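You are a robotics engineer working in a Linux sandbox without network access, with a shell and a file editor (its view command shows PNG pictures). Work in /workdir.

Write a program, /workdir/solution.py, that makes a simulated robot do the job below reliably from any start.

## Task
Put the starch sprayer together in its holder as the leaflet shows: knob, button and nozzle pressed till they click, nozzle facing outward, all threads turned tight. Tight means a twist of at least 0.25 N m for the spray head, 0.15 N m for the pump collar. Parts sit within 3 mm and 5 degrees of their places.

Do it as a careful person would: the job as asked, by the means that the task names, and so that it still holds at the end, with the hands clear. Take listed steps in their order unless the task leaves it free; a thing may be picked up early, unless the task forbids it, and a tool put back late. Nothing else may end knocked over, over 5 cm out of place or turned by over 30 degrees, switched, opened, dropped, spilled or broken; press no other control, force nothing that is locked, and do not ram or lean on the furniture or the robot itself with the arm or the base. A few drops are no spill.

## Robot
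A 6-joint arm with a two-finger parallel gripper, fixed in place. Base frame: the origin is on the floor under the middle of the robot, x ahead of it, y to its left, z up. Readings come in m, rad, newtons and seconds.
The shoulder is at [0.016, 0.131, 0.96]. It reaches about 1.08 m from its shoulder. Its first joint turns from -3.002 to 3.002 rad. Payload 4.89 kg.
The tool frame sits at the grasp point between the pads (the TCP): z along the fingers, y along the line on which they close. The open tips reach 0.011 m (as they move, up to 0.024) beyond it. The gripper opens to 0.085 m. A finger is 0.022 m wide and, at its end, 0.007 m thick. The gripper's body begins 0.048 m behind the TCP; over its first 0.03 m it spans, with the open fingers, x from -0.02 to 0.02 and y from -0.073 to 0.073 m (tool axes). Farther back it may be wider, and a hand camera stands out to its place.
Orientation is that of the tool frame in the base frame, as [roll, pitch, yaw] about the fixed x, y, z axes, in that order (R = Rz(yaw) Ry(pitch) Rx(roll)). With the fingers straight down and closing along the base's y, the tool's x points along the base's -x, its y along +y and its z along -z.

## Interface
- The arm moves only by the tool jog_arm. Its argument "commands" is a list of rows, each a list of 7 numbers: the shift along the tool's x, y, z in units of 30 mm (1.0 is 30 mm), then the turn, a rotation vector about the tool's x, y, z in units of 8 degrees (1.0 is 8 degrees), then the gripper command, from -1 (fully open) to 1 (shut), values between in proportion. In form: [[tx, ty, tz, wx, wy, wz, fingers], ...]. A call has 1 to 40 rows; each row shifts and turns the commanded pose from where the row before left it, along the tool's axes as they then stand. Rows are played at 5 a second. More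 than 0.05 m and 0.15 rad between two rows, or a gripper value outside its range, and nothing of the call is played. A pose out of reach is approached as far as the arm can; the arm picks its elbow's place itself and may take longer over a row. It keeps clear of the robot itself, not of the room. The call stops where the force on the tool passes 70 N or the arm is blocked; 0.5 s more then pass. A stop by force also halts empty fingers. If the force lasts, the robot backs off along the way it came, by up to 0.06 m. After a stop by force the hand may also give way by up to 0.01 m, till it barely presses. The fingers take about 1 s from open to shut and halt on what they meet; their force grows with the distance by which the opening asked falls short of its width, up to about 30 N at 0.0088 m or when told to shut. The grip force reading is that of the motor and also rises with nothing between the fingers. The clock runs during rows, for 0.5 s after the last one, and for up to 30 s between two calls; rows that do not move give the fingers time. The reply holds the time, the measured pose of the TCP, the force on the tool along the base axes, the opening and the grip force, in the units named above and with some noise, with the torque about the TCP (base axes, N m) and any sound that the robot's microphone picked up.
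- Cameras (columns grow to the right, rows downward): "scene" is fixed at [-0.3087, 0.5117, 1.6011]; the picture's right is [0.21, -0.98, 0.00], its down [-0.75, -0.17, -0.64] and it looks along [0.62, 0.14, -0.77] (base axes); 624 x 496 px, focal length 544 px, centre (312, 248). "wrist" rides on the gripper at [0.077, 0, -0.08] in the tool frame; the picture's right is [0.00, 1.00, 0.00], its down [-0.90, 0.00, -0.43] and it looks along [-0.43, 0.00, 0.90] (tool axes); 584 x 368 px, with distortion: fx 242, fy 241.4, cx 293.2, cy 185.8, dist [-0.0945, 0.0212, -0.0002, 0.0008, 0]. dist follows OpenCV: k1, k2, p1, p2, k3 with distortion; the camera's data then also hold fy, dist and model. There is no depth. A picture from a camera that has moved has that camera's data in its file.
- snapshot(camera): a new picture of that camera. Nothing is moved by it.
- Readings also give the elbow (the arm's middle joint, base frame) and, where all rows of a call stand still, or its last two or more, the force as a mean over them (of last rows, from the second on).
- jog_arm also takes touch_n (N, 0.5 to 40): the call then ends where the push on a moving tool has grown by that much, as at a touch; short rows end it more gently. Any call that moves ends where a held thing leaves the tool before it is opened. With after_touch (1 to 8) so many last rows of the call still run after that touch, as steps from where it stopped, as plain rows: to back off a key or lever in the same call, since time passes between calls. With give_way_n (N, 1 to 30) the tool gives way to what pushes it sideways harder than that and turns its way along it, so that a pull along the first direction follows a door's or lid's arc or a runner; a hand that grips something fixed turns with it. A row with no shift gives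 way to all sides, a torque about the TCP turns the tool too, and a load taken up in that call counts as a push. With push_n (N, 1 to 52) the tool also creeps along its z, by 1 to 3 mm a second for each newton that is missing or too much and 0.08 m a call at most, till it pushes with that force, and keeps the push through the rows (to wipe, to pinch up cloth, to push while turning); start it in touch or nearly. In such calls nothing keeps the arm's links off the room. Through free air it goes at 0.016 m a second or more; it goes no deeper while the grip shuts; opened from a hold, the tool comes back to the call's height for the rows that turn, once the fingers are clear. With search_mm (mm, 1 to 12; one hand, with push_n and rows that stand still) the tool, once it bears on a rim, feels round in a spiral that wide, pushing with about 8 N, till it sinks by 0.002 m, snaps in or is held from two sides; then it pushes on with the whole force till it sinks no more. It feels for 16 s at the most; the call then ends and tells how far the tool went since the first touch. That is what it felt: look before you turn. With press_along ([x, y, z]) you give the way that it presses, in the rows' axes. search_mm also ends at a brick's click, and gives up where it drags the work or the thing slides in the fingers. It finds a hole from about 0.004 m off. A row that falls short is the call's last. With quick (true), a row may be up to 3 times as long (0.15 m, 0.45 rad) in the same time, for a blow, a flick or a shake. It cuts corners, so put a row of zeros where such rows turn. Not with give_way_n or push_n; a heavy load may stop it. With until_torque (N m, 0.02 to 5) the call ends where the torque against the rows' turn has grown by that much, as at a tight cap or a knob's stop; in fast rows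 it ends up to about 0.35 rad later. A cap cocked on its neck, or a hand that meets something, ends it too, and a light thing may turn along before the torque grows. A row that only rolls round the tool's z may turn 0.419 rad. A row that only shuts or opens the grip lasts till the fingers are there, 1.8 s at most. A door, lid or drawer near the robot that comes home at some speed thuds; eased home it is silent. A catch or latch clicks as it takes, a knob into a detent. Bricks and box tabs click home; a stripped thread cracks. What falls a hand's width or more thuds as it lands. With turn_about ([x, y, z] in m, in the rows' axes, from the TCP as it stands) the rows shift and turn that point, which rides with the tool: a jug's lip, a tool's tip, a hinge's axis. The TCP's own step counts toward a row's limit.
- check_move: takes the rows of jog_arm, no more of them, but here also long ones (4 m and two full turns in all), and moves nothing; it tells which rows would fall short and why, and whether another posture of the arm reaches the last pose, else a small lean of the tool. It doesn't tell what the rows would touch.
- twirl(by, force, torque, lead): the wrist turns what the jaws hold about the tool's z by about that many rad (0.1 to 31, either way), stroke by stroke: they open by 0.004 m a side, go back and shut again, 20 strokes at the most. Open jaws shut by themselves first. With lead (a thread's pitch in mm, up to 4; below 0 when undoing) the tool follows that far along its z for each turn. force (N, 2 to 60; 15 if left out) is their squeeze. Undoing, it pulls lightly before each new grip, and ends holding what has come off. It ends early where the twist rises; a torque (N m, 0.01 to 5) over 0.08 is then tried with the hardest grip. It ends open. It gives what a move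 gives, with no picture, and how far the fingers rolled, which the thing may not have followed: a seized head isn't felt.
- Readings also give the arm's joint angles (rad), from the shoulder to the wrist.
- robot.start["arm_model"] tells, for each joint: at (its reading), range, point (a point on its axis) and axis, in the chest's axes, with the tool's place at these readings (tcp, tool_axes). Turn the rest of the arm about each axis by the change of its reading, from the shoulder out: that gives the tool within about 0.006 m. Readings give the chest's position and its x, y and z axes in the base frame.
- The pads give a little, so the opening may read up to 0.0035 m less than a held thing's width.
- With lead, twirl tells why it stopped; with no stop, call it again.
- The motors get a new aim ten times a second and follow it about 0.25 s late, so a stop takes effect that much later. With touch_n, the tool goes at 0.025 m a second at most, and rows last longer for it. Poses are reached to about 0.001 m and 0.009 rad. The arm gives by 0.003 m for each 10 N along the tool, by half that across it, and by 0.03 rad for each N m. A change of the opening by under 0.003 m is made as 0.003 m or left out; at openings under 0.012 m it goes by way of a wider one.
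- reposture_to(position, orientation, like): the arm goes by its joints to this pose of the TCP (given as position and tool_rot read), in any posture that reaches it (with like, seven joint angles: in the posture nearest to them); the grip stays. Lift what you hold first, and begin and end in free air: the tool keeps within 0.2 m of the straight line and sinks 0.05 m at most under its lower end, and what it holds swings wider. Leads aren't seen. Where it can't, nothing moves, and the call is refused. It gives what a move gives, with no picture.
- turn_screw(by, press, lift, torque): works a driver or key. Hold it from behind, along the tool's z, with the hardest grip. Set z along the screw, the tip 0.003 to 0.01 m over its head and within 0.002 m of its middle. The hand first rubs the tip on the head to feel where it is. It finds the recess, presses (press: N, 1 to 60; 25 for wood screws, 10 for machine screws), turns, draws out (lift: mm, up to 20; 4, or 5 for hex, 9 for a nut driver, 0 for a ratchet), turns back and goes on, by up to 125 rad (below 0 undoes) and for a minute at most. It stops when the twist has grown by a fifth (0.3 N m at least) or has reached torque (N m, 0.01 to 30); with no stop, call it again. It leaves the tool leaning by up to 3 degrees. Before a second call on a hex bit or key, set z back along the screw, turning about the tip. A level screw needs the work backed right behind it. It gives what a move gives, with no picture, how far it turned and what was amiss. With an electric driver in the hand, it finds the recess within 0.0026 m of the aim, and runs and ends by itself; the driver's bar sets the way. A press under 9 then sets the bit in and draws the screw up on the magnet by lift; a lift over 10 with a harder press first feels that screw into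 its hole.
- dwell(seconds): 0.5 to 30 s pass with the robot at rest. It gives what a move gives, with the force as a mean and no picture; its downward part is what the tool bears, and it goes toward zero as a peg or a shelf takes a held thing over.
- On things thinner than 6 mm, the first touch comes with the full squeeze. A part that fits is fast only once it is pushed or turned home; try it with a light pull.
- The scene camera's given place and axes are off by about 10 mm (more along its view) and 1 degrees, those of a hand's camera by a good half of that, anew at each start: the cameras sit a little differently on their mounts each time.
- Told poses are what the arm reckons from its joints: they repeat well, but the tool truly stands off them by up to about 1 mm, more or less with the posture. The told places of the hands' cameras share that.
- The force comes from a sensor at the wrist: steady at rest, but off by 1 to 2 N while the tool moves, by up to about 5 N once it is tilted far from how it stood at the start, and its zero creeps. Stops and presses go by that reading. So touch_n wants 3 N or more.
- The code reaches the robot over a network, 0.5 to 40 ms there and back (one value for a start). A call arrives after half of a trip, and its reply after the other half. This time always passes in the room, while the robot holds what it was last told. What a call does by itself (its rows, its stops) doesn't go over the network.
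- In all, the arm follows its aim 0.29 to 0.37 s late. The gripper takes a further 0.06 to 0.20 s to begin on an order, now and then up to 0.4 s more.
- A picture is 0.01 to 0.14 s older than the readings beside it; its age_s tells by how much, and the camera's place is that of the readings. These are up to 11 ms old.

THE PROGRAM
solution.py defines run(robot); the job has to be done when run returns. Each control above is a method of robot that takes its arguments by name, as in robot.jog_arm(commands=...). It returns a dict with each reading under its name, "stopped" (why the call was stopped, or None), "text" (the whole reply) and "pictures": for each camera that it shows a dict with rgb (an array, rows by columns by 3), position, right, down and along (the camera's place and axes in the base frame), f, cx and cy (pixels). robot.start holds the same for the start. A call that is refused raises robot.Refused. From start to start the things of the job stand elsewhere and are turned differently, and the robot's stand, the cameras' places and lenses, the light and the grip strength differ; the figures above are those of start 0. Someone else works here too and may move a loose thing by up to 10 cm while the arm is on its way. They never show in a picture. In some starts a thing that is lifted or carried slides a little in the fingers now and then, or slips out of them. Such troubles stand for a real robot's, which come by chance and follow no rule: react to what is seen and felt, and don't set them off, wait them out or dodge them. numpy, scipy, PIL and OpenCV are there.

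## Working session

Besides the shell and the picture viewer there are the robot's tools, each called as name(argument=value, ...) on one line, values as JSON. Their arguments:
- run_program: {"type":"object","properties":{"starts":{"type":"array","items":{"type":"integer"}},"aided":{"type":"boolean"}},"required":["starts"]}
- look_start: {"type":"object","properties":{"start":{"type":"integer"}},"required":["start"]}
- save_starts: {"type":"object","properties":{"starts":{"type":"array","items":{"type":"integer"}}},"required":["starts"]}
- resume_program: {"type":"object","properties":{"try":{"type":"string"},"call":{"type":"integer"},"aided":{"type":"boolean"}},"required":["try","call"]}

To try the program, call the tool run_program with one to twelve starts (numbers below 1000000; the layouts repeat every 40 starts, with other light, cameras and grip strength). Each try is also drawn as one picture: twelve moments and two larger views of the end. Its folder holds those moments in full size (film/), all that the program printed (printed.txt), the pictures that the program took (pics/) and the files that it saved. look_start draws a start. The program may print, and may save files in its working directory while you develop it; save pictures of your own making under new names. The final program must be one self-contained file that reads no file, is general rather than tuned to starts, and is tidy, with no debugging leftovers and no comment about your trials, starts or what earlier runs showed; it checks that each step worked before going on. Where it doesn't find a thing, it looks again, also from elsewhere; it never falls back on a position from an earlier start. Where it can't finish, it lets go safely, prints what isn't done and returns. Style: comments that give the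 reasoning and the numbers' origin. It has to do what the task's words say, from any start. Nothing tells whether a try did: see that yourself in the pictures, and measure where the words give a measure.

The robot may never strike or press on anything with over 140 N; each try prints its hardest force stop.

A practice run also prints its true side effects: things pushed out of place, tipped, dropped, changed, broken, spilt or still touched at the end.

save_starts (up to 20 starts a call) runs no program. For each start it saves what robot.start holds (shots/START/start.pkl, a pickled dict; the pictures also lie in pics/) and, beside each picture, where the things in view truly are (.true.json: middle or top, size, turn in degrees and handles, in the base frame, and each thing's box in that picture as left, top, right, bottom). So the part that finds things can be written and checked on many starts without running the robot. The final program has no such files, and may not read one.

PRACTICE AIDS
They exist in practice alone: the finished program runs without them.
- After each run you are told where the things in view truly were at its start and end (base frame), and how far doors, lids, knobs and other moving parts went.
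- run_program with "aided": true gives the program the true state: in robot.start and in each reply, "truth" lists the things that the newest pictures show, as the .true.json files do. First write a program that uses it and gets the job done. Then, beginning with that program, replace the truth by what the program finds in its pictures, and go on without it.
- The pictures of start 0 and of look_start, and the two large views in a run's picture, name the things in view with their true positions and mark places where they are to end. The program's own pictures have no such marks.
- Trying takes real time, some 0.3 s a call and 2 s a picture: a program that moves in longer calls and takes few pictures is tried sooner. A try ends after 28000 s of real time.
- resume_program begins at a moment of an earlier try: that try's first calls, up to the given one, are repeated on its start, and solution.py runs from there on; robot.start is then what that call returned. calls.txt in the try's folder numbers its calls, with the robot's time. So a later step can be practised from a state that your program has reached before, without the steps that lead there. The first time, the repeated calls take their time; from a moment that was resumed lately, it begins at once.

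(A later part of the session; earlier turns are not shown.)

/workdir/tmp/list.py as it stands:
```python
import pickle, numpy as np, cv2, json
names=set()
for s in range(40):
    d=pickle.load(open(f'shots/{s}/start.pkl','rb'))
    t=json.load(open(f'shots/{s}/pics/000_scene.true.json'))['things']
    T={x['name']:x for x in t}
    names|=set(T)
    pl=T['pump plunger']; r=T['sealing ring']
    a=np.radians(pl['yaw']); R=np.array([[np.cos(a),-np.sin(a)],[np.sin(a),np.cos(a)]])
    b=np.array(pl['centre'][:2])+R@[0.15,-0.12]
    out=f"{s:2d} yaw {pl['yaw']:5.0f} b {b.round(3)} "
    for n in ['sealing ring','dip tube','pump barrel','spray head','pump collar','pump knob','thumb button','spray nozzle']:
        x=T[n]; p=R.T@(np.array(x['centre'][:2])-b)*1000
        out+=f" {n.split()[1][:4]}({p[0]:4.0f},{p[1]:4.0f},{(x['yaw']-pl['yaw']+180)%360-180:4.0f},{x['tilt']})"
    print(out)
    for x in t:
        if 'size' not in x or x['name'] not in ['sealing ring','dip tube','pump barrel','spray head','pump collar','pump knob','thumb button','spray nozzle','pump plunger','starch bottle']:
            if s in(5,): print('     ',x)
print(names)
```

View /workdir/tmp/m8.png

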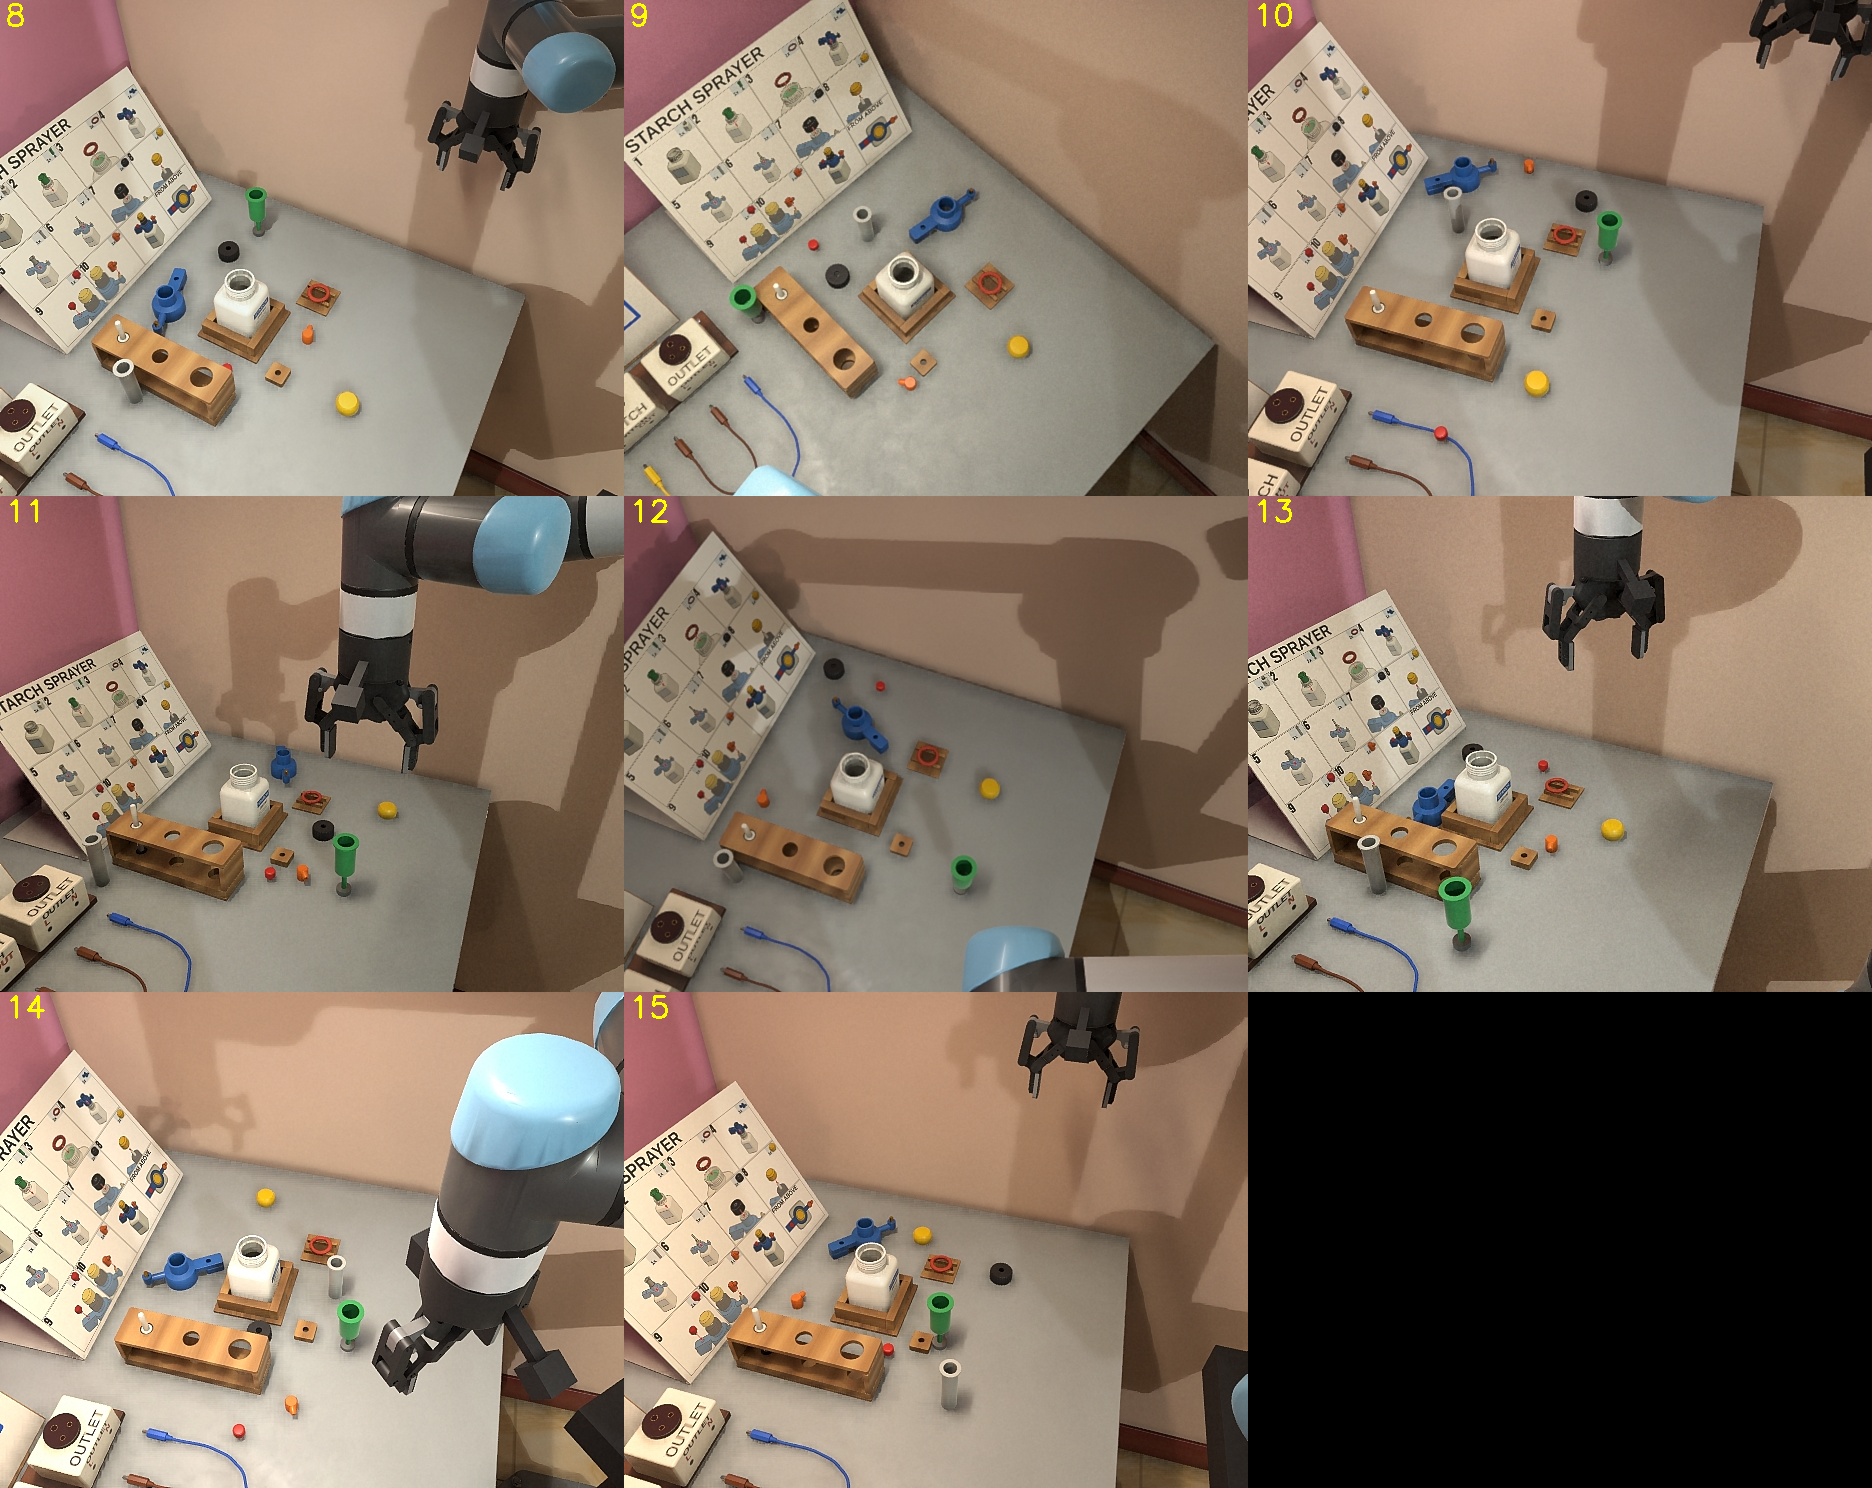

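View /workdir/tmp/m16.png

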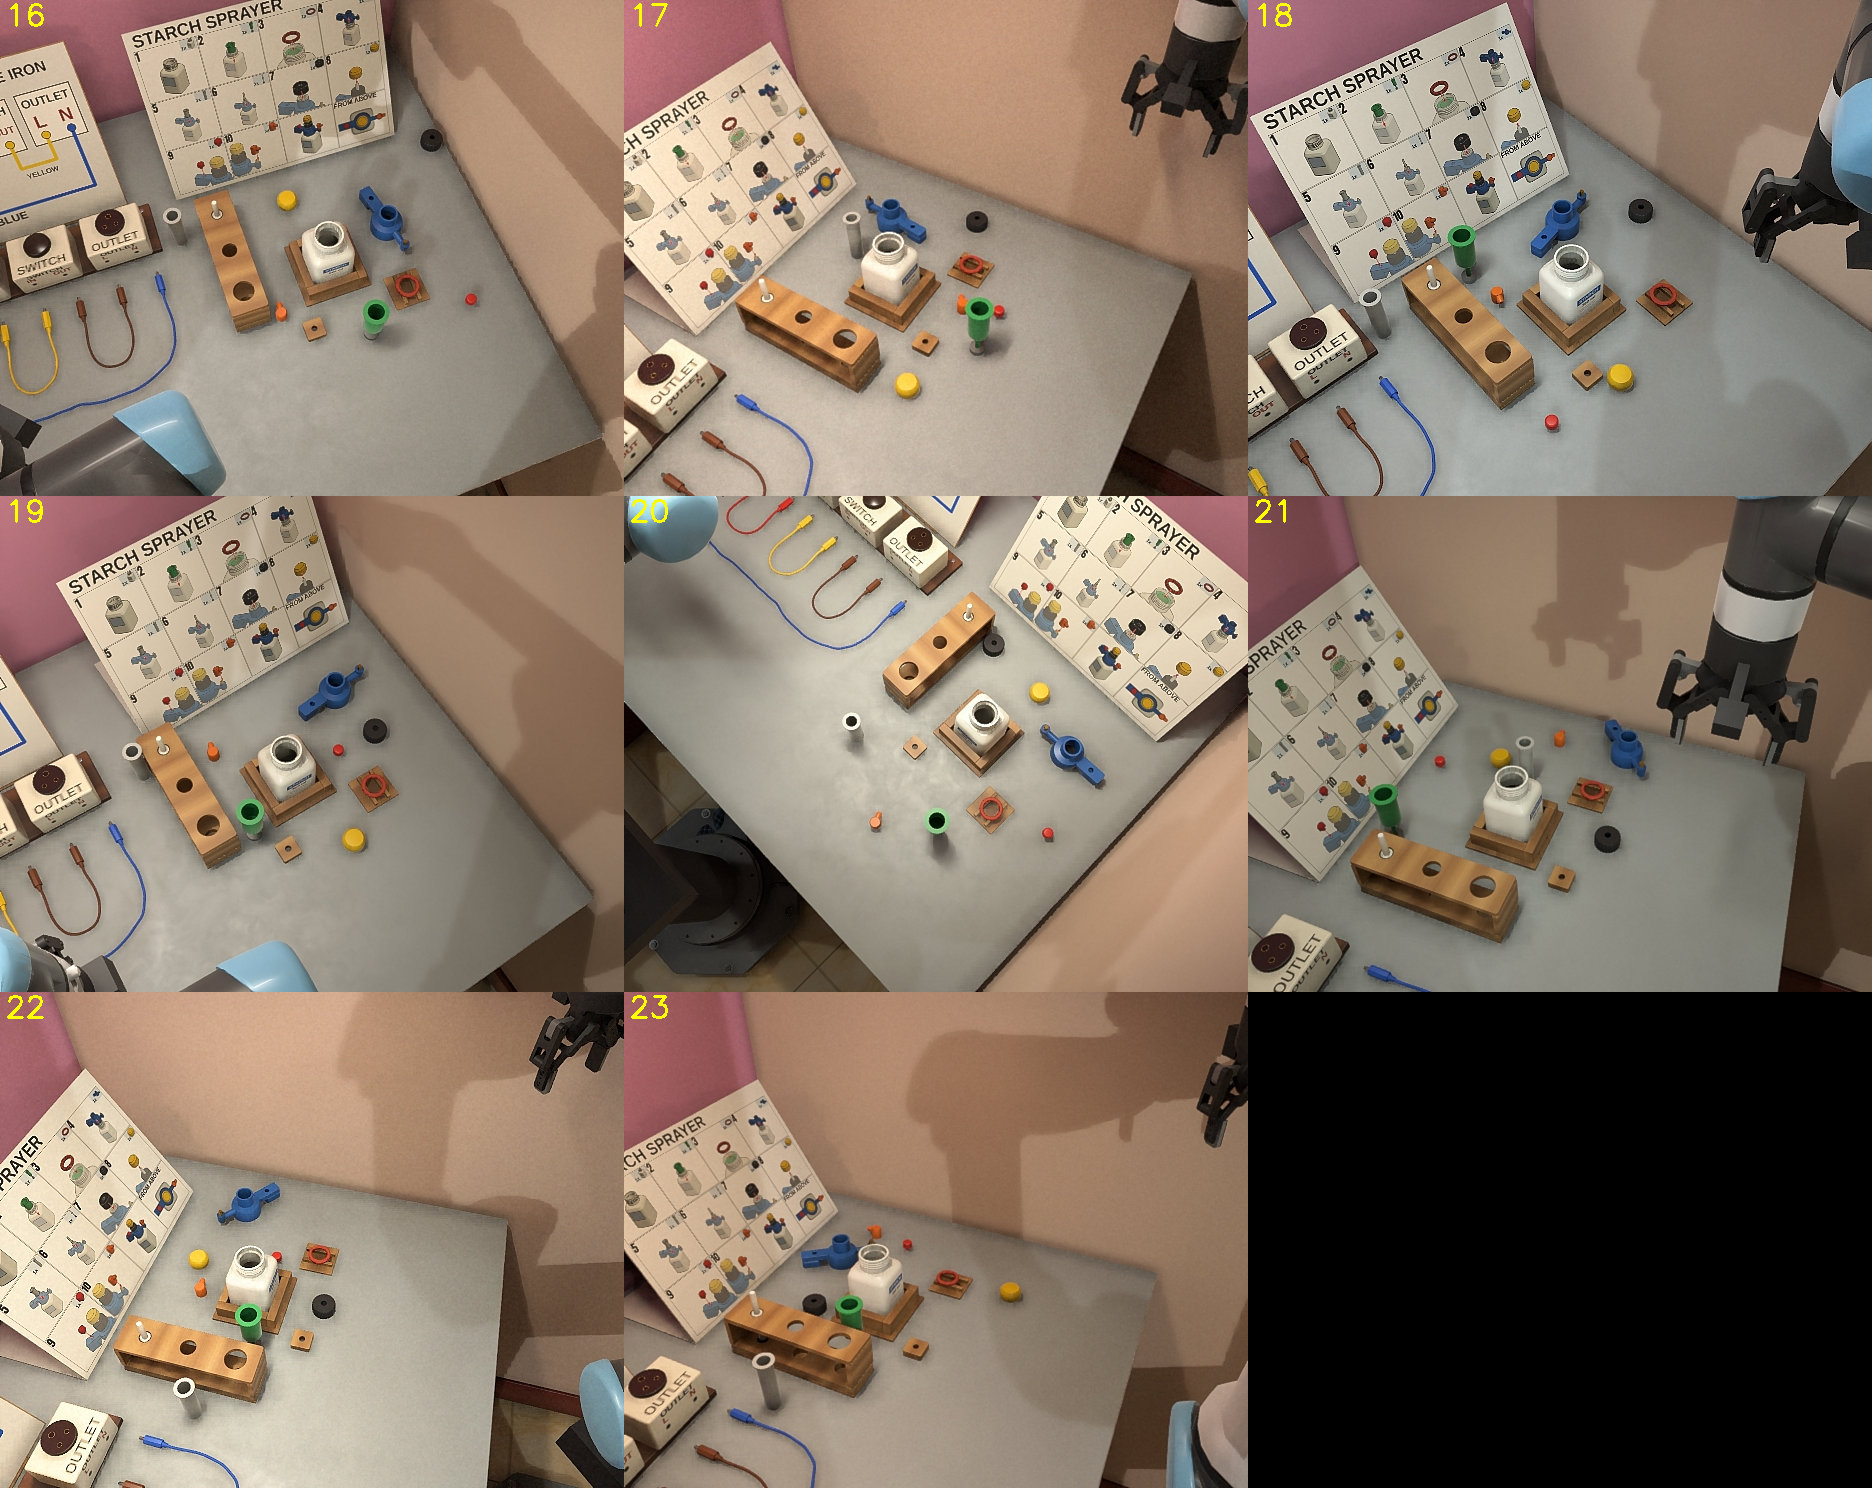

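```bash
cd /workdir && cat > tmp/list2.py <<'E'
import pickle, numpy as np, cv2, json
for s in range(40):
    d=pickle.load(open(f'shots/{s}/start.pkl','rb'))
    t=json.load(open(f'shots/{s}/pics/000_scene.true.json'))['things']
    T={x['name']:x for x in t}
    pl=T['pump plunger']; r=T['sealing ring']
    a=np.radians(pl['yaw']); R=np.array([[np.cos(a),-np.sin(a)],[np.sin(a),np.cos(a)]])
    b=np.array(pl['centre'][:2])+R@[0.15,-0.12]
    w=d['pictures']['wrist']; sc=d['pictures']['scene']
    print(s,pl['yaw'],'base in holder frame',(R.T@-b).round(3),'tcp',(R.T@(np.array(d['position'][:2])-b)).round(2),d['position'][2],d['tool_rot'],d['joint angles'],'f',w['f'],w['rgb'].shape[:2],sc['f'],'bottle' if 'starch bottle' in T else '', T.get('starch bottle',{}).get('centre'))
E
python3 tmp/list2.py
```

```text
0 0.0 base in holder frame [-0.195 -0.76 ] tcp [ 0.25 -0.49] 1.0639 [3.14, 0.0, 3.142] [0.325, -0.079, 0.0, 1.848, 1.772, 1.569, 0.325] f 242.0 (368, 584) 544.2  None
1 0.0 base in holder frame [-0.295 -0.71 ] tcp [ 0.04 -0.25] 1.1186 [3.141, 0.0, -3.14] [0.784, 0.073, 0.0, 1.557, 1.63, 1.571, 0.782] f 242.0 (368, 584) 645.0 bottle [0.295, 0.71, 0.803]
2 0.0 base in holder frame [-0.245 -0.71 ] tcp [ 0.18 -0.42] 1.108 [-3.142, 0.0, 3.14] [0.375, -0.112, 0.0, 1.766, 1.653, 1.571, 0.375] f 242.0 (368, 584) 552.8  None
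3 -45.0 base in holder frame [-0.145 -0.66 ] tcp [ 0.17 -0.19] 1.0856 [-3.142, 0.0, -3.14] [-0.051, -0.01, 0.0, 1.728, 1.717, 1.571, -0.051] f 242.0 (368, 584) 681.4 bottle [0.569, 0.364, 0.803]
4 0.0 base in holder frame [-0.395 -0.66 ] tcp [ 0.23 -0.5 ] 1.0759 [3.142, 0.0, -3.142] [0.038, 0.192, 0.0, 1.531, 1.723, 1.571, 0.038] f 242.0 (368, 584) 681.4  None
5 -45.0 base in holder frame [-0.145 -0.709] tcp [-0.39 -0.15] 1.0279 [3.141, 0.0, 3.142] [1.059, 0.229, 0.0, 1.611, 1.84, 1.571, 1.059] f 242.0 (368, 584) 483.6  None
6 -45.0 base in holder frame [-0.245 -0.66 ] tcp [ 0.01 -0.21] 1.1143 [-3.141, 0.0, -3.14] [0.014, -0.119, 0.0, 1.756, 1.637, 1.571, 0.012] f 242.0 (368, 584) 681.4 bottle [0.64, 0.293, 0.803]
7 0.0 base in holder frame [-0.295 -0.66 ] tcp [ 0.05 -0.3 ] 1.1004 [-3.141, 0.0, 3.141] [0.618, -0.113, 0.0, 1.787, 1.672, 1.571, 0.618] f 242.0 (368, 584) 624.2 bottle [0.295, 0.66, 0.803]
8 0.0 base in holder frame [-0.195 -0.71 ] tcp [ 0.22 -0.27] 1.0259 [3.142, 0.0, 3.14] [0.642, 0.176, 0.0, 1.681, 1.855, 1.571, 0.644] f 242.0 (368, 584) 604.5 bottle [0.195, 0.71, 0.803]
9 0.0 base in holder frame [-0.245 -0.71 ] tcp [-0.47 -0.15] 1.0449 [3.141, 0.0, 3.142] [1.833, 0.304, 0.0, 1.47, 1.773, 1.571, 1.833] f 242.0 (368, 584) 681.4  None
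10 0.0 base in holder frame [-0.295 -0.71 ] tcp [ 0.2  -0.37] 1.092 [3.142, 0.0, 3.141] [0.414, 0.112, 0.0, 1.583, 1.695, 1.571, 0.414] f 242.0 (368, 584) 625.1  None
11 0.0 base in holder frame [-0.245 -0.76 ] tcp [-0.17 -0.27] 1.0475 [-3.141, 0.0, 3.141] [1.267, -0.016, 0.0, 1.833, 1.817, 1.571, 1.267] f 242.0 (368, 584) 528.7 bottle [0.245, 0.76, 0.803]
12 0.0 base in holder frame [-0.245 -0.76 ] tcp [-0.49 -0.26] 1.0547 [3.141, 0.0, -3.14] [1.892, 0.213, 0.0, 1.56, 1.773, 1.571, 1.89] f 242.0 (368, 584) 681.4  None
13 -45.0 base in holder frame [-0.245 -0.71 ] tcp [-0.02 -0.2 ] 1.0823 [3.141, 0.0, -3.141] [0.138, 0.0, 0.0, 1.728, 1.728, 1.571, 0.138] f 242.0 (368, 584) 649.1 bottle [0.675, 0.329, 0.803]
14 -45.0 base in holder frame [-0.145 -0.709] tcp [-0.26 -0.28] 1.1147 [-3.141, 0.0, -3.142] [0.853, -0.227, 0.0, 1.843, 1.614, 1.571, 0.853] f 242.0 (368, 584) 603.4  None
15 0.0 base in holder frame [-0.145 -0.66 ] tcp [ 0.12 -0.26] 1.1104 [3.142, 0.0, -3.142] [0.792, -0.133, 0.0, 1.778, 1.646, 1.571, 0.792] f 242.0 (368, 584) 576.7 bottle [0.145, 0.66, 0.803]
16 -45.0 base in holder frame [-0.245 -0.76 ] tcp [-0.42 -0.27] 1.0922 [-3.141, 0.001, 3.141] [0.97, -0.01, 0.0, 1.71, 1.7, 1.571, 0.97] f 242.0 (368, 584) 681.4  None
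17 0.0 base in holder frame [-0.195 -0.71 ] tcp [ 0.21 -0.32] 1.0415 [3.14, -0.002, 3.134] [0.583, 0.051, 0.0, 1.78, 1.831, 1.569, 0.59] f 242.0 (368, 584) 605.4  None
18 -45.0 base in holder frame [-0.344 -0.66 ] tcp [ 0.06 -0.27] 1.0764 [3.14, -0.002, 3.141] [-0.3, -0.009, 0.0, 1.749, 1.738, 1.569, -0.3] f 242.0 (368, 584) 681.4 bottle [0.711, 0.223, 0.803]
19 0.0 base in holder frame [-0.295 -0.71 ] tcp [-0.35 -0.23] 1.0614 [3.141, 0.0, -3.141] [1.538, -0.019, 0.0, 1.799, 1.78, 1.571, 1.538] f 242.0 (368, 584) 681.4  None
20 0.0 base in holder frame [-0.295 -0.66 ] tcp [-0.39 -0.11] 1.1003 [3.141, 0.0, 3.141] [1.6, 0.159, 0.0, 1.508, 1.667, 1.571, 1.602] f 242.0 (368, 584) 596.0  None
21 0.0 base in holder frame [-0.145 -0.76 ] tcp [-0.03 -0.27] 1.053 [-3.141, 0.0, -3.141] [1.19, -0.019, 0.0, 1.82, 1.803, 1.571, 1.19] f 242.0 (368, 584) 601.7 bottle [0.145, 0.76, 0.803]
22 -45.0 base in holder frame [-0.144 -0.71 ] tcp [ 0.21 -0.4 ] 1.1277 [-3.141, 0.002, -3.14] [-0.405, -0.237, 0.0, 1.817, 1.581, 1.571, -0.407] f 242.0 (368, 584) 579.5  None
23 -45.0 base in holder frame [-0.294 -0.71 ] tcp [ 0.15 -0.47] 1.0963 [3.142, 0.0, -3.14] [-0.632, -0.157, 0.0, 1.834, 1.676, 1.571, -0.634] f 242.0 (368, 584) 625.7  None
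24 0.0 base in holder frame [-0.195 -0.66 ] tcp [ 0.08 -0.31] 1.0828 [-3.141, 0.0, -3.14] [0.686, -0.241, 0.0, 1.934, 1.693, 1.571, 0.684] f 242.0 (368, 584) 643.4 bottle [0.195, 0.66, 0.803]
25 -45.0 base in holder frame [-0.245 -0.66 ] tcp [-0.28 -0.14] 1.0855 [-3.142, 0.0, 3.142] [0.667, -0.058, 0.0, 1.773, 1.717, 1.571, 0.667] f 242.0 (368, 584) 613.1 bottle [0.64, 0.293, 0.803]
26 0.0 base in holder frame [-0.245 -0.76 ] tcp [ 0.16 -0.51] 1.1273 [3.14, 0.002, -3.141] [0.314, -0.215, 0.0, 1.801, 1.588, 1.571, 0.314] f 242.0 (368, 584) 523.4  None
27 0.0 base in holder frame [-0.195 -0.71 ] tcp [ 0.12 -0.36] 1.0624 [3.141, 0.0, 3.141] [0.621, -0.175, 0.0, 1.936, 1.761, 1.571, 0.621] f 242.0 (368, 584) 601.9  None
28 0.0 base in holder frame [-0.195 -0.66 ] tcp [-0.04 -0.24] 1.1162 [3.142, 0.0, -3.141] [1.035, -0.202, 0.0, 1.819, 1.618, 1.571, 1.035] f 242.0 (368, 584) 566.7 bottle [0.195, 0.66, 0.803]
29 0.0 base in holder frame [-0.295 -0.66 ] tcp [-0.23 -0.1 ] 1.1249 [-3.141, 0.0, 3.142] [1.318, 0.113, 0.0, 1.496, 1.609, 1.571, 1.318] f 242.0 (368, 584) 681.4 bottle [0.295, 0.66, 0.803]
30 0.0 base in holder frame [-0.195 -0.71 ] tcp [ 0.17 -0.22] 1.0318 [-3.141, 0.0, -3.14] [0.778, 0.197, 0.0, 1.639, 1.836, 1.571, 0.777] f 242.0 (368, 584) 565.9 bottle [0.195, 0.71, 0.803]
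31 -45.0 base in holder frame [-0.195 -0.76 ] tcp [ 0.07 -0.26] 1.0813 [3.141, 0.0, -3.142] [0.063, -0.005, 0.0, 1.733, 1.73, 1.571, 0.063] f 242.0 (368, 584) 631.8 bottle [0.675, 0.4, 0.803]
32 0.0 base in holder frame [-0.295 -0.66 ] tcp [ 0.13 -0.32] 1.0931 [-3.142, 0.0, -3.142] [0.48, -0.023, 0.0, 1.721, 1.698, 1.571, 0.48] f 242.0 (368, 584) 601.1  None
33 -45.0 base in holder frame [-0.345 -0.76 ] tcp [-0.22 -0.31] 1.0919 [-3.141, -0.002, 3.142] [0.255, -0.232, 0.0, 1.904, 1.67, 1.571, 0.255] f 242.0 (368, 584) 582.4  None
34 0.0 base in holder frame [-0.245 -0.71 ] tcp [ 0.22 -0.35] 1.0893 [3.142, 0.0, -3.141] [0.476, 0.084, 0.0, 1.62, 1.703, 1.571, 0.478] f 242.0 (368, 584) 542.7  None
35 -45.0 base in holder frame [-0.245 -0.661] tcp [-0.13 -0.13] 1.0695 [-3.141, -0.002, 3.142] [0.367, -0.017, 0.0, 1.777, 1.758, 1.569, 0.368] f 242.0 (368, 584) 598.3 bottle [0.64, 0.294, 0.803]
36 0.0 base in holder frame [-0.245 -0.61 ] tcp [ 0.18 -0.41] 1.0776 [3.138, 0.002, 3.141] [0.182, -0.213, 0.0, 1.927, 1.717, 1.569, 0.182] f 242.0 (368, 584) 581.5  None
37 0.0 base in holder frame [-0.245 -0.61 ] tcp [-0.16 -0.06] 1.074 [-3.141, 0.0, -3.142] [1.279, 0.115, 0.0, 1.625, 1.742, 1.571, 1.279] f 242.0 (368, 584) 636.6 bottle [0.245, 0.61, 0.803]
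38 0.0 base in holder frame [-0.345 -0.71 ] tcp [-0.18 -0.14] 1.0716 [3.141, 0.0, 3.142] [1.154, 0.188, 0.0, 1.545, 1.735, 1.571, 1.154] f 242.0 (368, 584) 647.3 bottle [0.345, 0.71, 0.803]
39 0.0 base in holder frame [-0.295 -0.71 ] tcp [-0.09 -0.19] 1.1008 [3.142, 0.0, -3.141] [1.049, 0.079, 0.0, 1.597, 1.676, 1.571, 1.051] f 242.0 (368, 584) 681.4 bottle [0.295, 0.71, 0.803]
```

```bash
cd /workdir && mkdir -p dev && cat > dev/base.py <<'E'
import numpy as np, cv2, pickle, time
from scipy.spatial.transform import Rotation as Rot

def down(yaw):
    """fingers down, tool x along heading yaw"""
    c, s = np.cos(yaw), np.sin(yaw)
    return np.array([[c, s, 0], [s, -c, 0], [0, 0, -1.0]])

class A:
    def __init__(s, robot):
        s.r = robot; s.last = robot.start; s.g = -1.0; s.n = 0; s.log=[]
        s.sync()
    def sync(s):
        s.p = np.array(s.last['position']); s.R = Rot.from_euler('xyz', s.last['tool_rot']).as_matrix()
    def rows(s, p, R, step=0.045, turn=0.14):
        p = np.asarray(p, float)
        rv = Rot.from_matrix(s.R.T @ R).as_rotvec()
        n = max(1, int(np.ceil(max(np.linalg.norm(p - s.p) / step, np.linalg.norm(rv) / turn))))
        out = []; Rk = s.R
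        for k in range(n):
            out.append(list(Rk.T @ (p - s.p) / n / 0.03) + list(rv / n / np.radians(8)) + [s.g])
            Rk = Rk @ Rot.from_rotvec(rv / n).as_matrix()
        return out
    def go(s, p, R=None, step=0.045, turn=0.14, pad=0, **kw):
        R = s.R if R is None else R
        rows = s.rows(p, R, step, turn) + [[0]*6+[s.g]]*pad
        for i in range(0, len(rows), 40):
            s.last = s.r.jog_arm(commands=[[float(x) for x in r] for r in rows[i:i+40]], **kw)
            if s.last['stopped']: print('STOP', s.last['stopped']); break
        s.sync()
        return s.last
    def grip(s, w):
        s.g = float(np.clip(1 - 2 * w / 0.085, -1, 1))
        s.last = s.r.jog_arm(commands=[[0]*6+[s.g]]); s.sync()
        return s.last
    def snap(s, name, cam='wrist'):
        r = s.r.snapshot(camera=cam)
        s.log.append((name, {k:v for k,v in r.items()}))
        pickle.dump(s.log, open('log.pkl', 'wb'))
        return r
def truth(r):
    return {t['name']: t for t in r['truth']}
def frame(r):
    T = truth(r); pl = T['pump plunger']; a = np.radians(pl['yaw'])
    H = Rot.from_euler('z', a).as_matrix()
    b = np.array(pl['centre']) + H @ [0.15, -0.12, 0]; b[2] = 0.74
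    return b, H, a
E
cat > dev/e1.py <<'E'
def run(robot):
    a = A(robot); print(robot.start.keys()); print(str(robot.start['truth'])[:600])
    b, H, yaw = frame(robot.start)
    R0 = down(yaw - np.pi/2)
    def tilt(deg): return Rot.from_rotvec(H @ [np.radians(deg), 0, 0]).as_matrix() @ R0
    r = a.go(b + H @ [0, -0.1, 0.3], R0); print(r['text']); print(r.keys(), r.get('pictures', {}).keys())
    r = a.snap('top'); print(r['text'], r.keys())
    a.grip(0.085)
    for z, y in [(0.25, 0.17), (0.16, 0.12)]:
        for x in [-0.09, 0.0, 0.09, 0.16]:
            p = b + H @ [x, y, z + 0.02]
            r = a.go(p, tilt(30)); print(np.round(a.p - p, 4), r['stopped'], r['joint angles'])
            a.snap('leaf')
    a.go(b + H @ [0, -0.1, 0.3], R0)
    a.snap('s', 'scene')
E
cat dev/base.py dev/e1.py > solution.py
```

```text
(no output)
```

run_program(starts=[36], aided=true)

```text
start 36: the program ran to its end; ended at 17 s after 21 calls; force stops 0; side effects: none; picture: runs/004_start36/film.png
truly, at the start (base frame, m): dip tube middle [0.316, 0.652, 0.791], turned -95.0 degrees; sealing ring middle [0.355, 0.525, 0.756], turned 0.0 degrees; pump barrel middle [0.29, 0.439, 0.785], turned 26.0 degrees; pump plunger middle [0.095, 0.73, 0.8], turned 0.0 degrees; spray head middle [0.275, 0.743, 0.765], turned 168.0 degrees; pump collar middle [0.381, 0.64, 0.749], turned 179.0 degrees; pump knob middle [0.447, 0.601, 0.75], turned -133.0 degrees; thumb button middle [0.352, 0.58, 0.749], turned -27.0 degrees; spray nozzle middle [0.247, 0.49, 0.75], turned 37.0 degrees
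truly, at the end (base frame, m): dip tube middle [0.316, 0.652, 0.791], turned -95.0 degrees; sealing ring middle [0.355, 0.525, 0.756], turned 0.0 degrees; pump barrel middle [0.29, 0.439, 0.785], turned 26.0 degrees; pump plunger middle [0.095, 0.73, 0.8], turned 0.0 degrees; spray head middle [0.275, 0.743, 0.765], turned 168.0 degrees; pump collar middle [0.381, 0.64, 0.749], turned 179.0 degrees; pump knob middle [0.447, 0.601, 0.75], turned -133.0 degrees; thumb button middle [0.352, 0.58, 0.749], turned -27.0 degrees; spray nozzle middle [0.247, 0.49, 0.75], turned 37.0 degrees; starch bottle middle [0.245, 0.61, 0.803], turned 0.0 degrees; blue plug middle [-0.03, 0.676, 0.746], turned 0.0 degrees; leaflet middle [0.261, 0.909, 0.873], turned -1.0 degrees
dict_keys(['stopped', 'text', 'time_s', 'position', 'tool_rot', 'wrist_force', 'wrist_torque', 'opening', 'grip_force', 'joint angles', 'elbow', 'chest position', 'chest axes', 'truth', 'pictures', 'arm_model'])
[{'name': 'dip tube', 'centre': [0.316, 0.652, 0.791], 'size': [0.04, 0.04, 0.103], 'yaw': -95.0, 'tilt': 0, 'foot_top_z': [0.74, 0.842]}, {'name': 'sealing ring', 'centre': [0.355, 0.525, 0.756], 'size': [0.04, 0.04, 0.006], 'yaw': 0.0, 'tilt': 0, 'foot_top_z': [0.753, 0.759]}, {'name': 'pump barrel', 'centre': [0.29, 0.439, 0.785], 'size': [0.03, 0.03, 0.091], 'yaw': 26.0, 'tilt': 0, 'foot_top_z': [0.74, 0.831]}, {'name': 'pump plunger', 'centre': [0.095, 0.73, 0.8], 'size': [0.016, 0.016, 0.108], 'yaw': 0.0, 'tilt': 0, 'foot_top_z': [0.746, 0.854]}, {'name': 'spray head', 'centre': [0.275, 
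time_s: 3.1
position: [0.2447, 0.5098, 1.0392]
tool_rot: [-3.14, 0.002, -1.567]
wrist_force: [0.3, -0.3, -0.3]
wrist_torque: [0.03, 0.05, 0.01]
opening: 0.0851
grip_force: 0.0
joint angles: [0.974, 0.108, 0.0, 1.724, 1.836, 1.573, -0.6]
elbow: [0.0802, 0.042, 1.3819]
joints allow a turn about the tool's z of: [3.665, -2.443]
chest position: [-0.0, 0.0002, 0.9598]
chest axes: [[1.0, 0.0001, 0.0], [-0.0001, 1.0, 0.0], [0.0, 0.0, 1.0]]
dict_keys(['stopped', 'text', 'time_s', 'position', 'tool_rot', 'wrist_force', 'wrist_torque', 'opening', 'grip_force', 'joint angles', 'elbow', "joints allow a turn about the tool's z of", 'chest position', 'chest axes', 'truth', 'pictures']) dict_keys([])
taken dict_keys(['stopped', 'text', 'taken', 'truth', 'pictures'])
[-0.0003 -0.0004 -0.0011] None [1.227, 0.508, 0.0, 1.482, 2.484, 1.405, -0.302]
[ 0.001   0.0003 -0.0005] None [1.096, 0.546, 0.0, 1.417, 2.438, 1.335, -0.414]
[-0.0004  0.0001  0.0006] None [0.988, 0.606, 0.0, 1.311, 2.367, 1.292, -0.52]
[ 0.0002 -0.0002  0.0002] None [0.908, 0.675, 0.0, 1.19, 2.293, 1.258, -0.595]
[ 0.0001 -0.0007 -0.0009] None [1.197, 0.515, 0.0, 1.744, 2.756, 1.389, -0.326]
[0.0002 0.0007 0.0001] None [1.065, 0.55, 0.0, 1.669, 2.681, 1.33, -0.45]
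[ 0.0003  0.0002 -0.0001] None [0.944, 0.604, 0.0, 1.569, 2.609, 1.269, -0.565]
[ 0.     -0.0002 -0.0001] None [0.862, 0.661, 0.0, 1.461, 2.538, 1.241, -0.635]
```

```bash
cd /workdir && ls runs/004_start36 runs/004_start36/pics; cat runs/004_start36/calls.txt | head -30; python3 -c "
import cv2,glob,numpy as np
f=sorted(glob.glob('runs/004_start36/pics/*wrist.png')); print(f)
ims=[cv2.imread(x) for x in f][-8:]
m=np.vstack([np.hstack(ims[i:i+2]) for i in range(0,8,2)])
cv2.imwrite('tmp/a.png',cv2.resize(m,None,fx=1.4,fy=1.4,interpolation=cv2.INTER_CUBIC))
"
```

```text
runs/004_start36:
calls.txt
film
film.png
log.pkl
pics
printed.txt
solution.py

runs/004_start36/pics:
000_scene.json
000_scene.png
000_wrist.json
000_wrist.png
002_wrist.json
002_wrist.png
006_wrist.json
006_wrist.png
008_wrist.json
008_wrist.png
010_wrist.json
010_wrist.png
012_wrist.json
012_wrist.png
015_wrist.json
015_wrist.png
017_wrist.json
017_wrist.png
019_wrist.json
019_wrist.png
021_wrist.json
021_wrist.png
024_scene.json
024_scene.png
1 3.1 s jog_arm
2 3.1 s snapshot
3 4.0 s jog_arm
4 6.2 s jog_arm
5 6.2 s snapshot
6 7.5 s jog_arm
7 7.5 s snapshot
8 8.5 s jog_arm
9 8.5 s snapshot
10 9.8 s jog_arm
11 9.8 s snapshot
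12 11.8 s jog_arm
13 11.8 s snapshot
14 12.9 s jog_arm
15 12.9 s snapshot
16 14.0 s jog_arm
17 14.0 s snapshot
18 15.0 s jog_arm
19 15.0 s snapshot
20 17.1 s jog_arm
21 17.1 s snapshot
['runs/004_start36/pics/000_wrist.png', 'runs/004_start36/pics/002_wrist.png', 'runs/004_start36/pics/006_wrist.png', 'runs/004_start36/pics/008_wrist.png', 'runs/004_start36/pics/010_wrist.png', 'runs/004_start36/pics/012_wrist.png', 'runs/004_start36/pics/015_wrist.png', 'runs/004_start36/pics/017_wrist.png', 'runs/004_start36/pics/019_wrist.png', 'runs/004_start36/pics/021_wrist.png']
```

View /workdir/tmp/a.png

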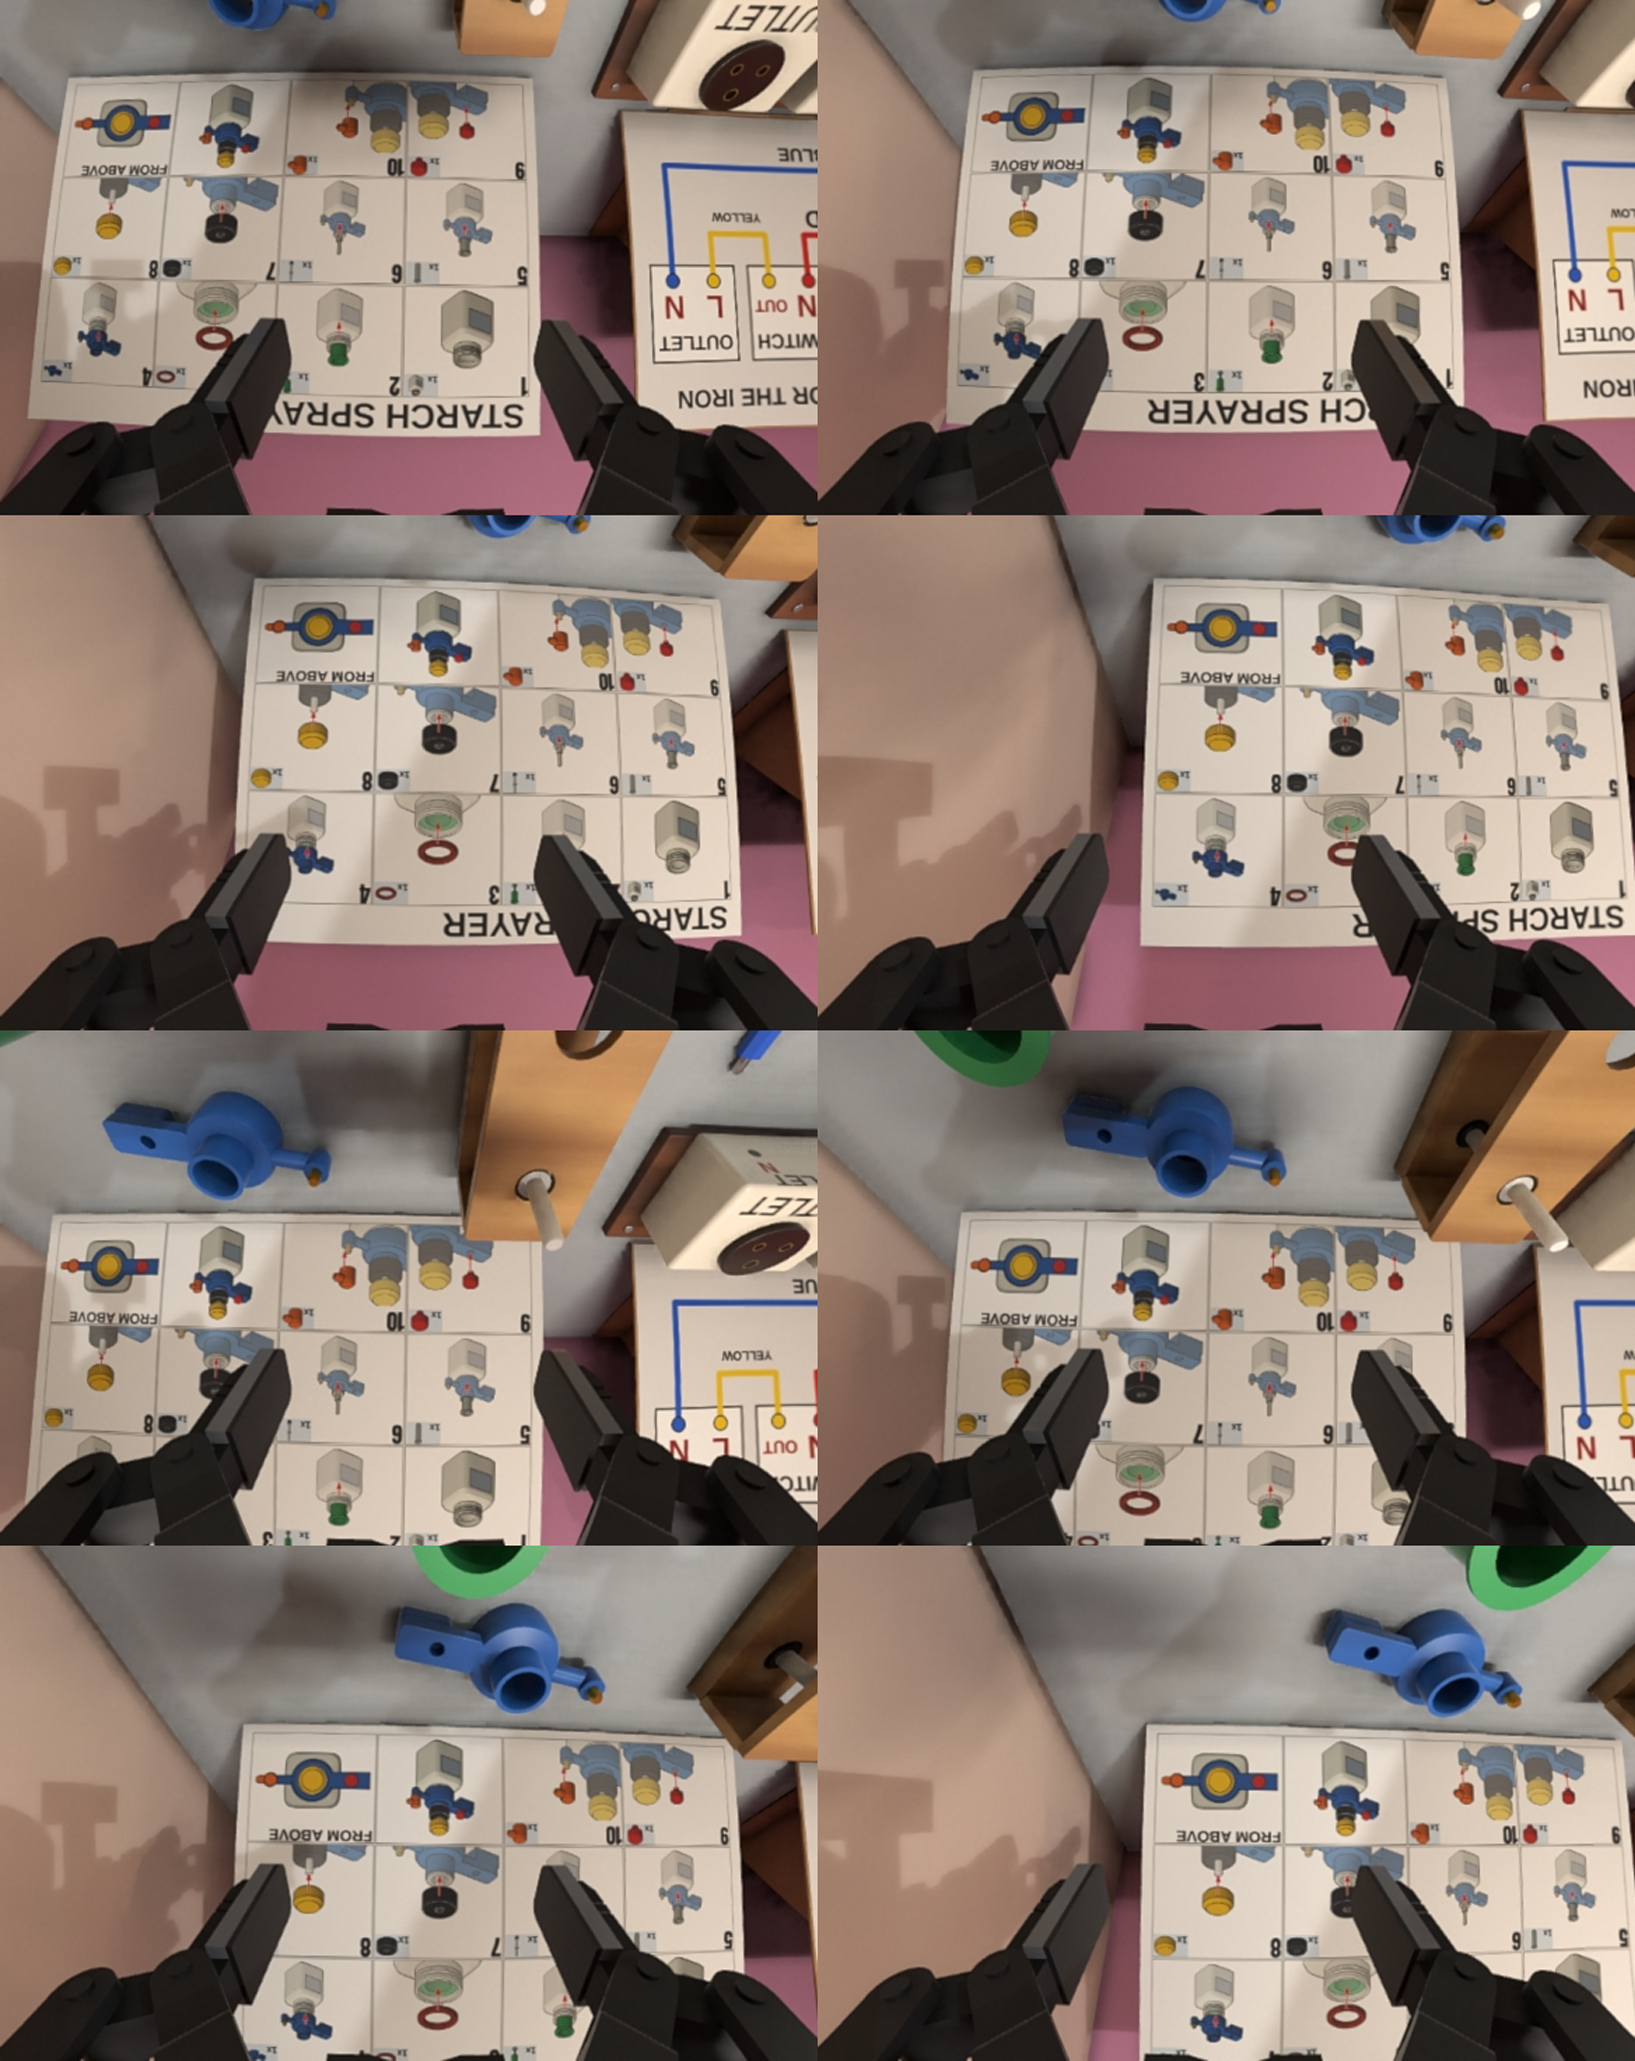

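```bash
cd /workdir
cat > dev/e2.py <<'E'
def run(robot):
    a = A(robot)
    b, H, yaw = frame(robot.start); T = truth(robot.start)
    C = np.array([0.077, 0, -0.08])
    def view(pt, head, tilt, dist, name):
        R = down(yaw + np.radians(head))
        R = R @ Rot.from_rotvec([0, np.radians(-tilt), 0]).as_matrix()
        d = R @ np.array([-0.30, 0, 0.954])
        p = np.array(pt) - d * dist - R @ C
        if np.linalg.norm(a.p[:2] - p[:2]) > 0.02 or True:
            a.go([a.p[0], a.p[1], max(a.p[2], 0.97)])
            a.go([p[0], p[1], max(p[2], 0.97)], R)
        a.go(p, R, pad=1); a.snap(name); print(name, np.round(a.p - p, 4), p.round(3), a.last['joint angles'])
    c = b + [0, 0, 0.05]
    for head, tilt in [(-90, 0), (-90, 20), (-30, 0), (30, 0), (90, 0), (-150, 0), (-150, 20), (-90, -20)]:
        view(c + H @ [0, 0.05, 0], head, tilt, 0.33, 'cal')
    view(b + [0, 0, 0.121], -90, -15, 0.11, 'neck')
    view(b + [0, 0, 0.10], -90, 25, 0.14, 'neck')
    for n, z, dist, heads in [('dip tube', 0.80, 0.17, [-90]), ('pump barrel', 0.79, 0.16, [-90]), ('sealing ring', 0.756, 0.12, [-90, -180]), ('spray head', 0.765, 0.15, [-90, 0]),
                              ('pump collar', 0.75, 0.12, [-90]), ('pump knob', 0.75, 0.12, [-90]), ('thumb button', 0.75, 0.12, [-90]), ('spray nozzle', 0.75, 0.12, [-90, -180]), ('pump plunger', 0.82, 0.15, [-90])]:
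        pt = T[n]['centre'][:2] + [z]
        for h in heads:
            if n != 'pump plunger': view(pt, h, -10, dist + (0.02 if z > 0.78 else 0), n)
            view(pt, h, 25, dist + 0.01, n)
    a.go([a.p[0], a.p[1], 1.0])
E
cat dev/base.py dev/e2.py > solution.py
```

```text
(no output)
```

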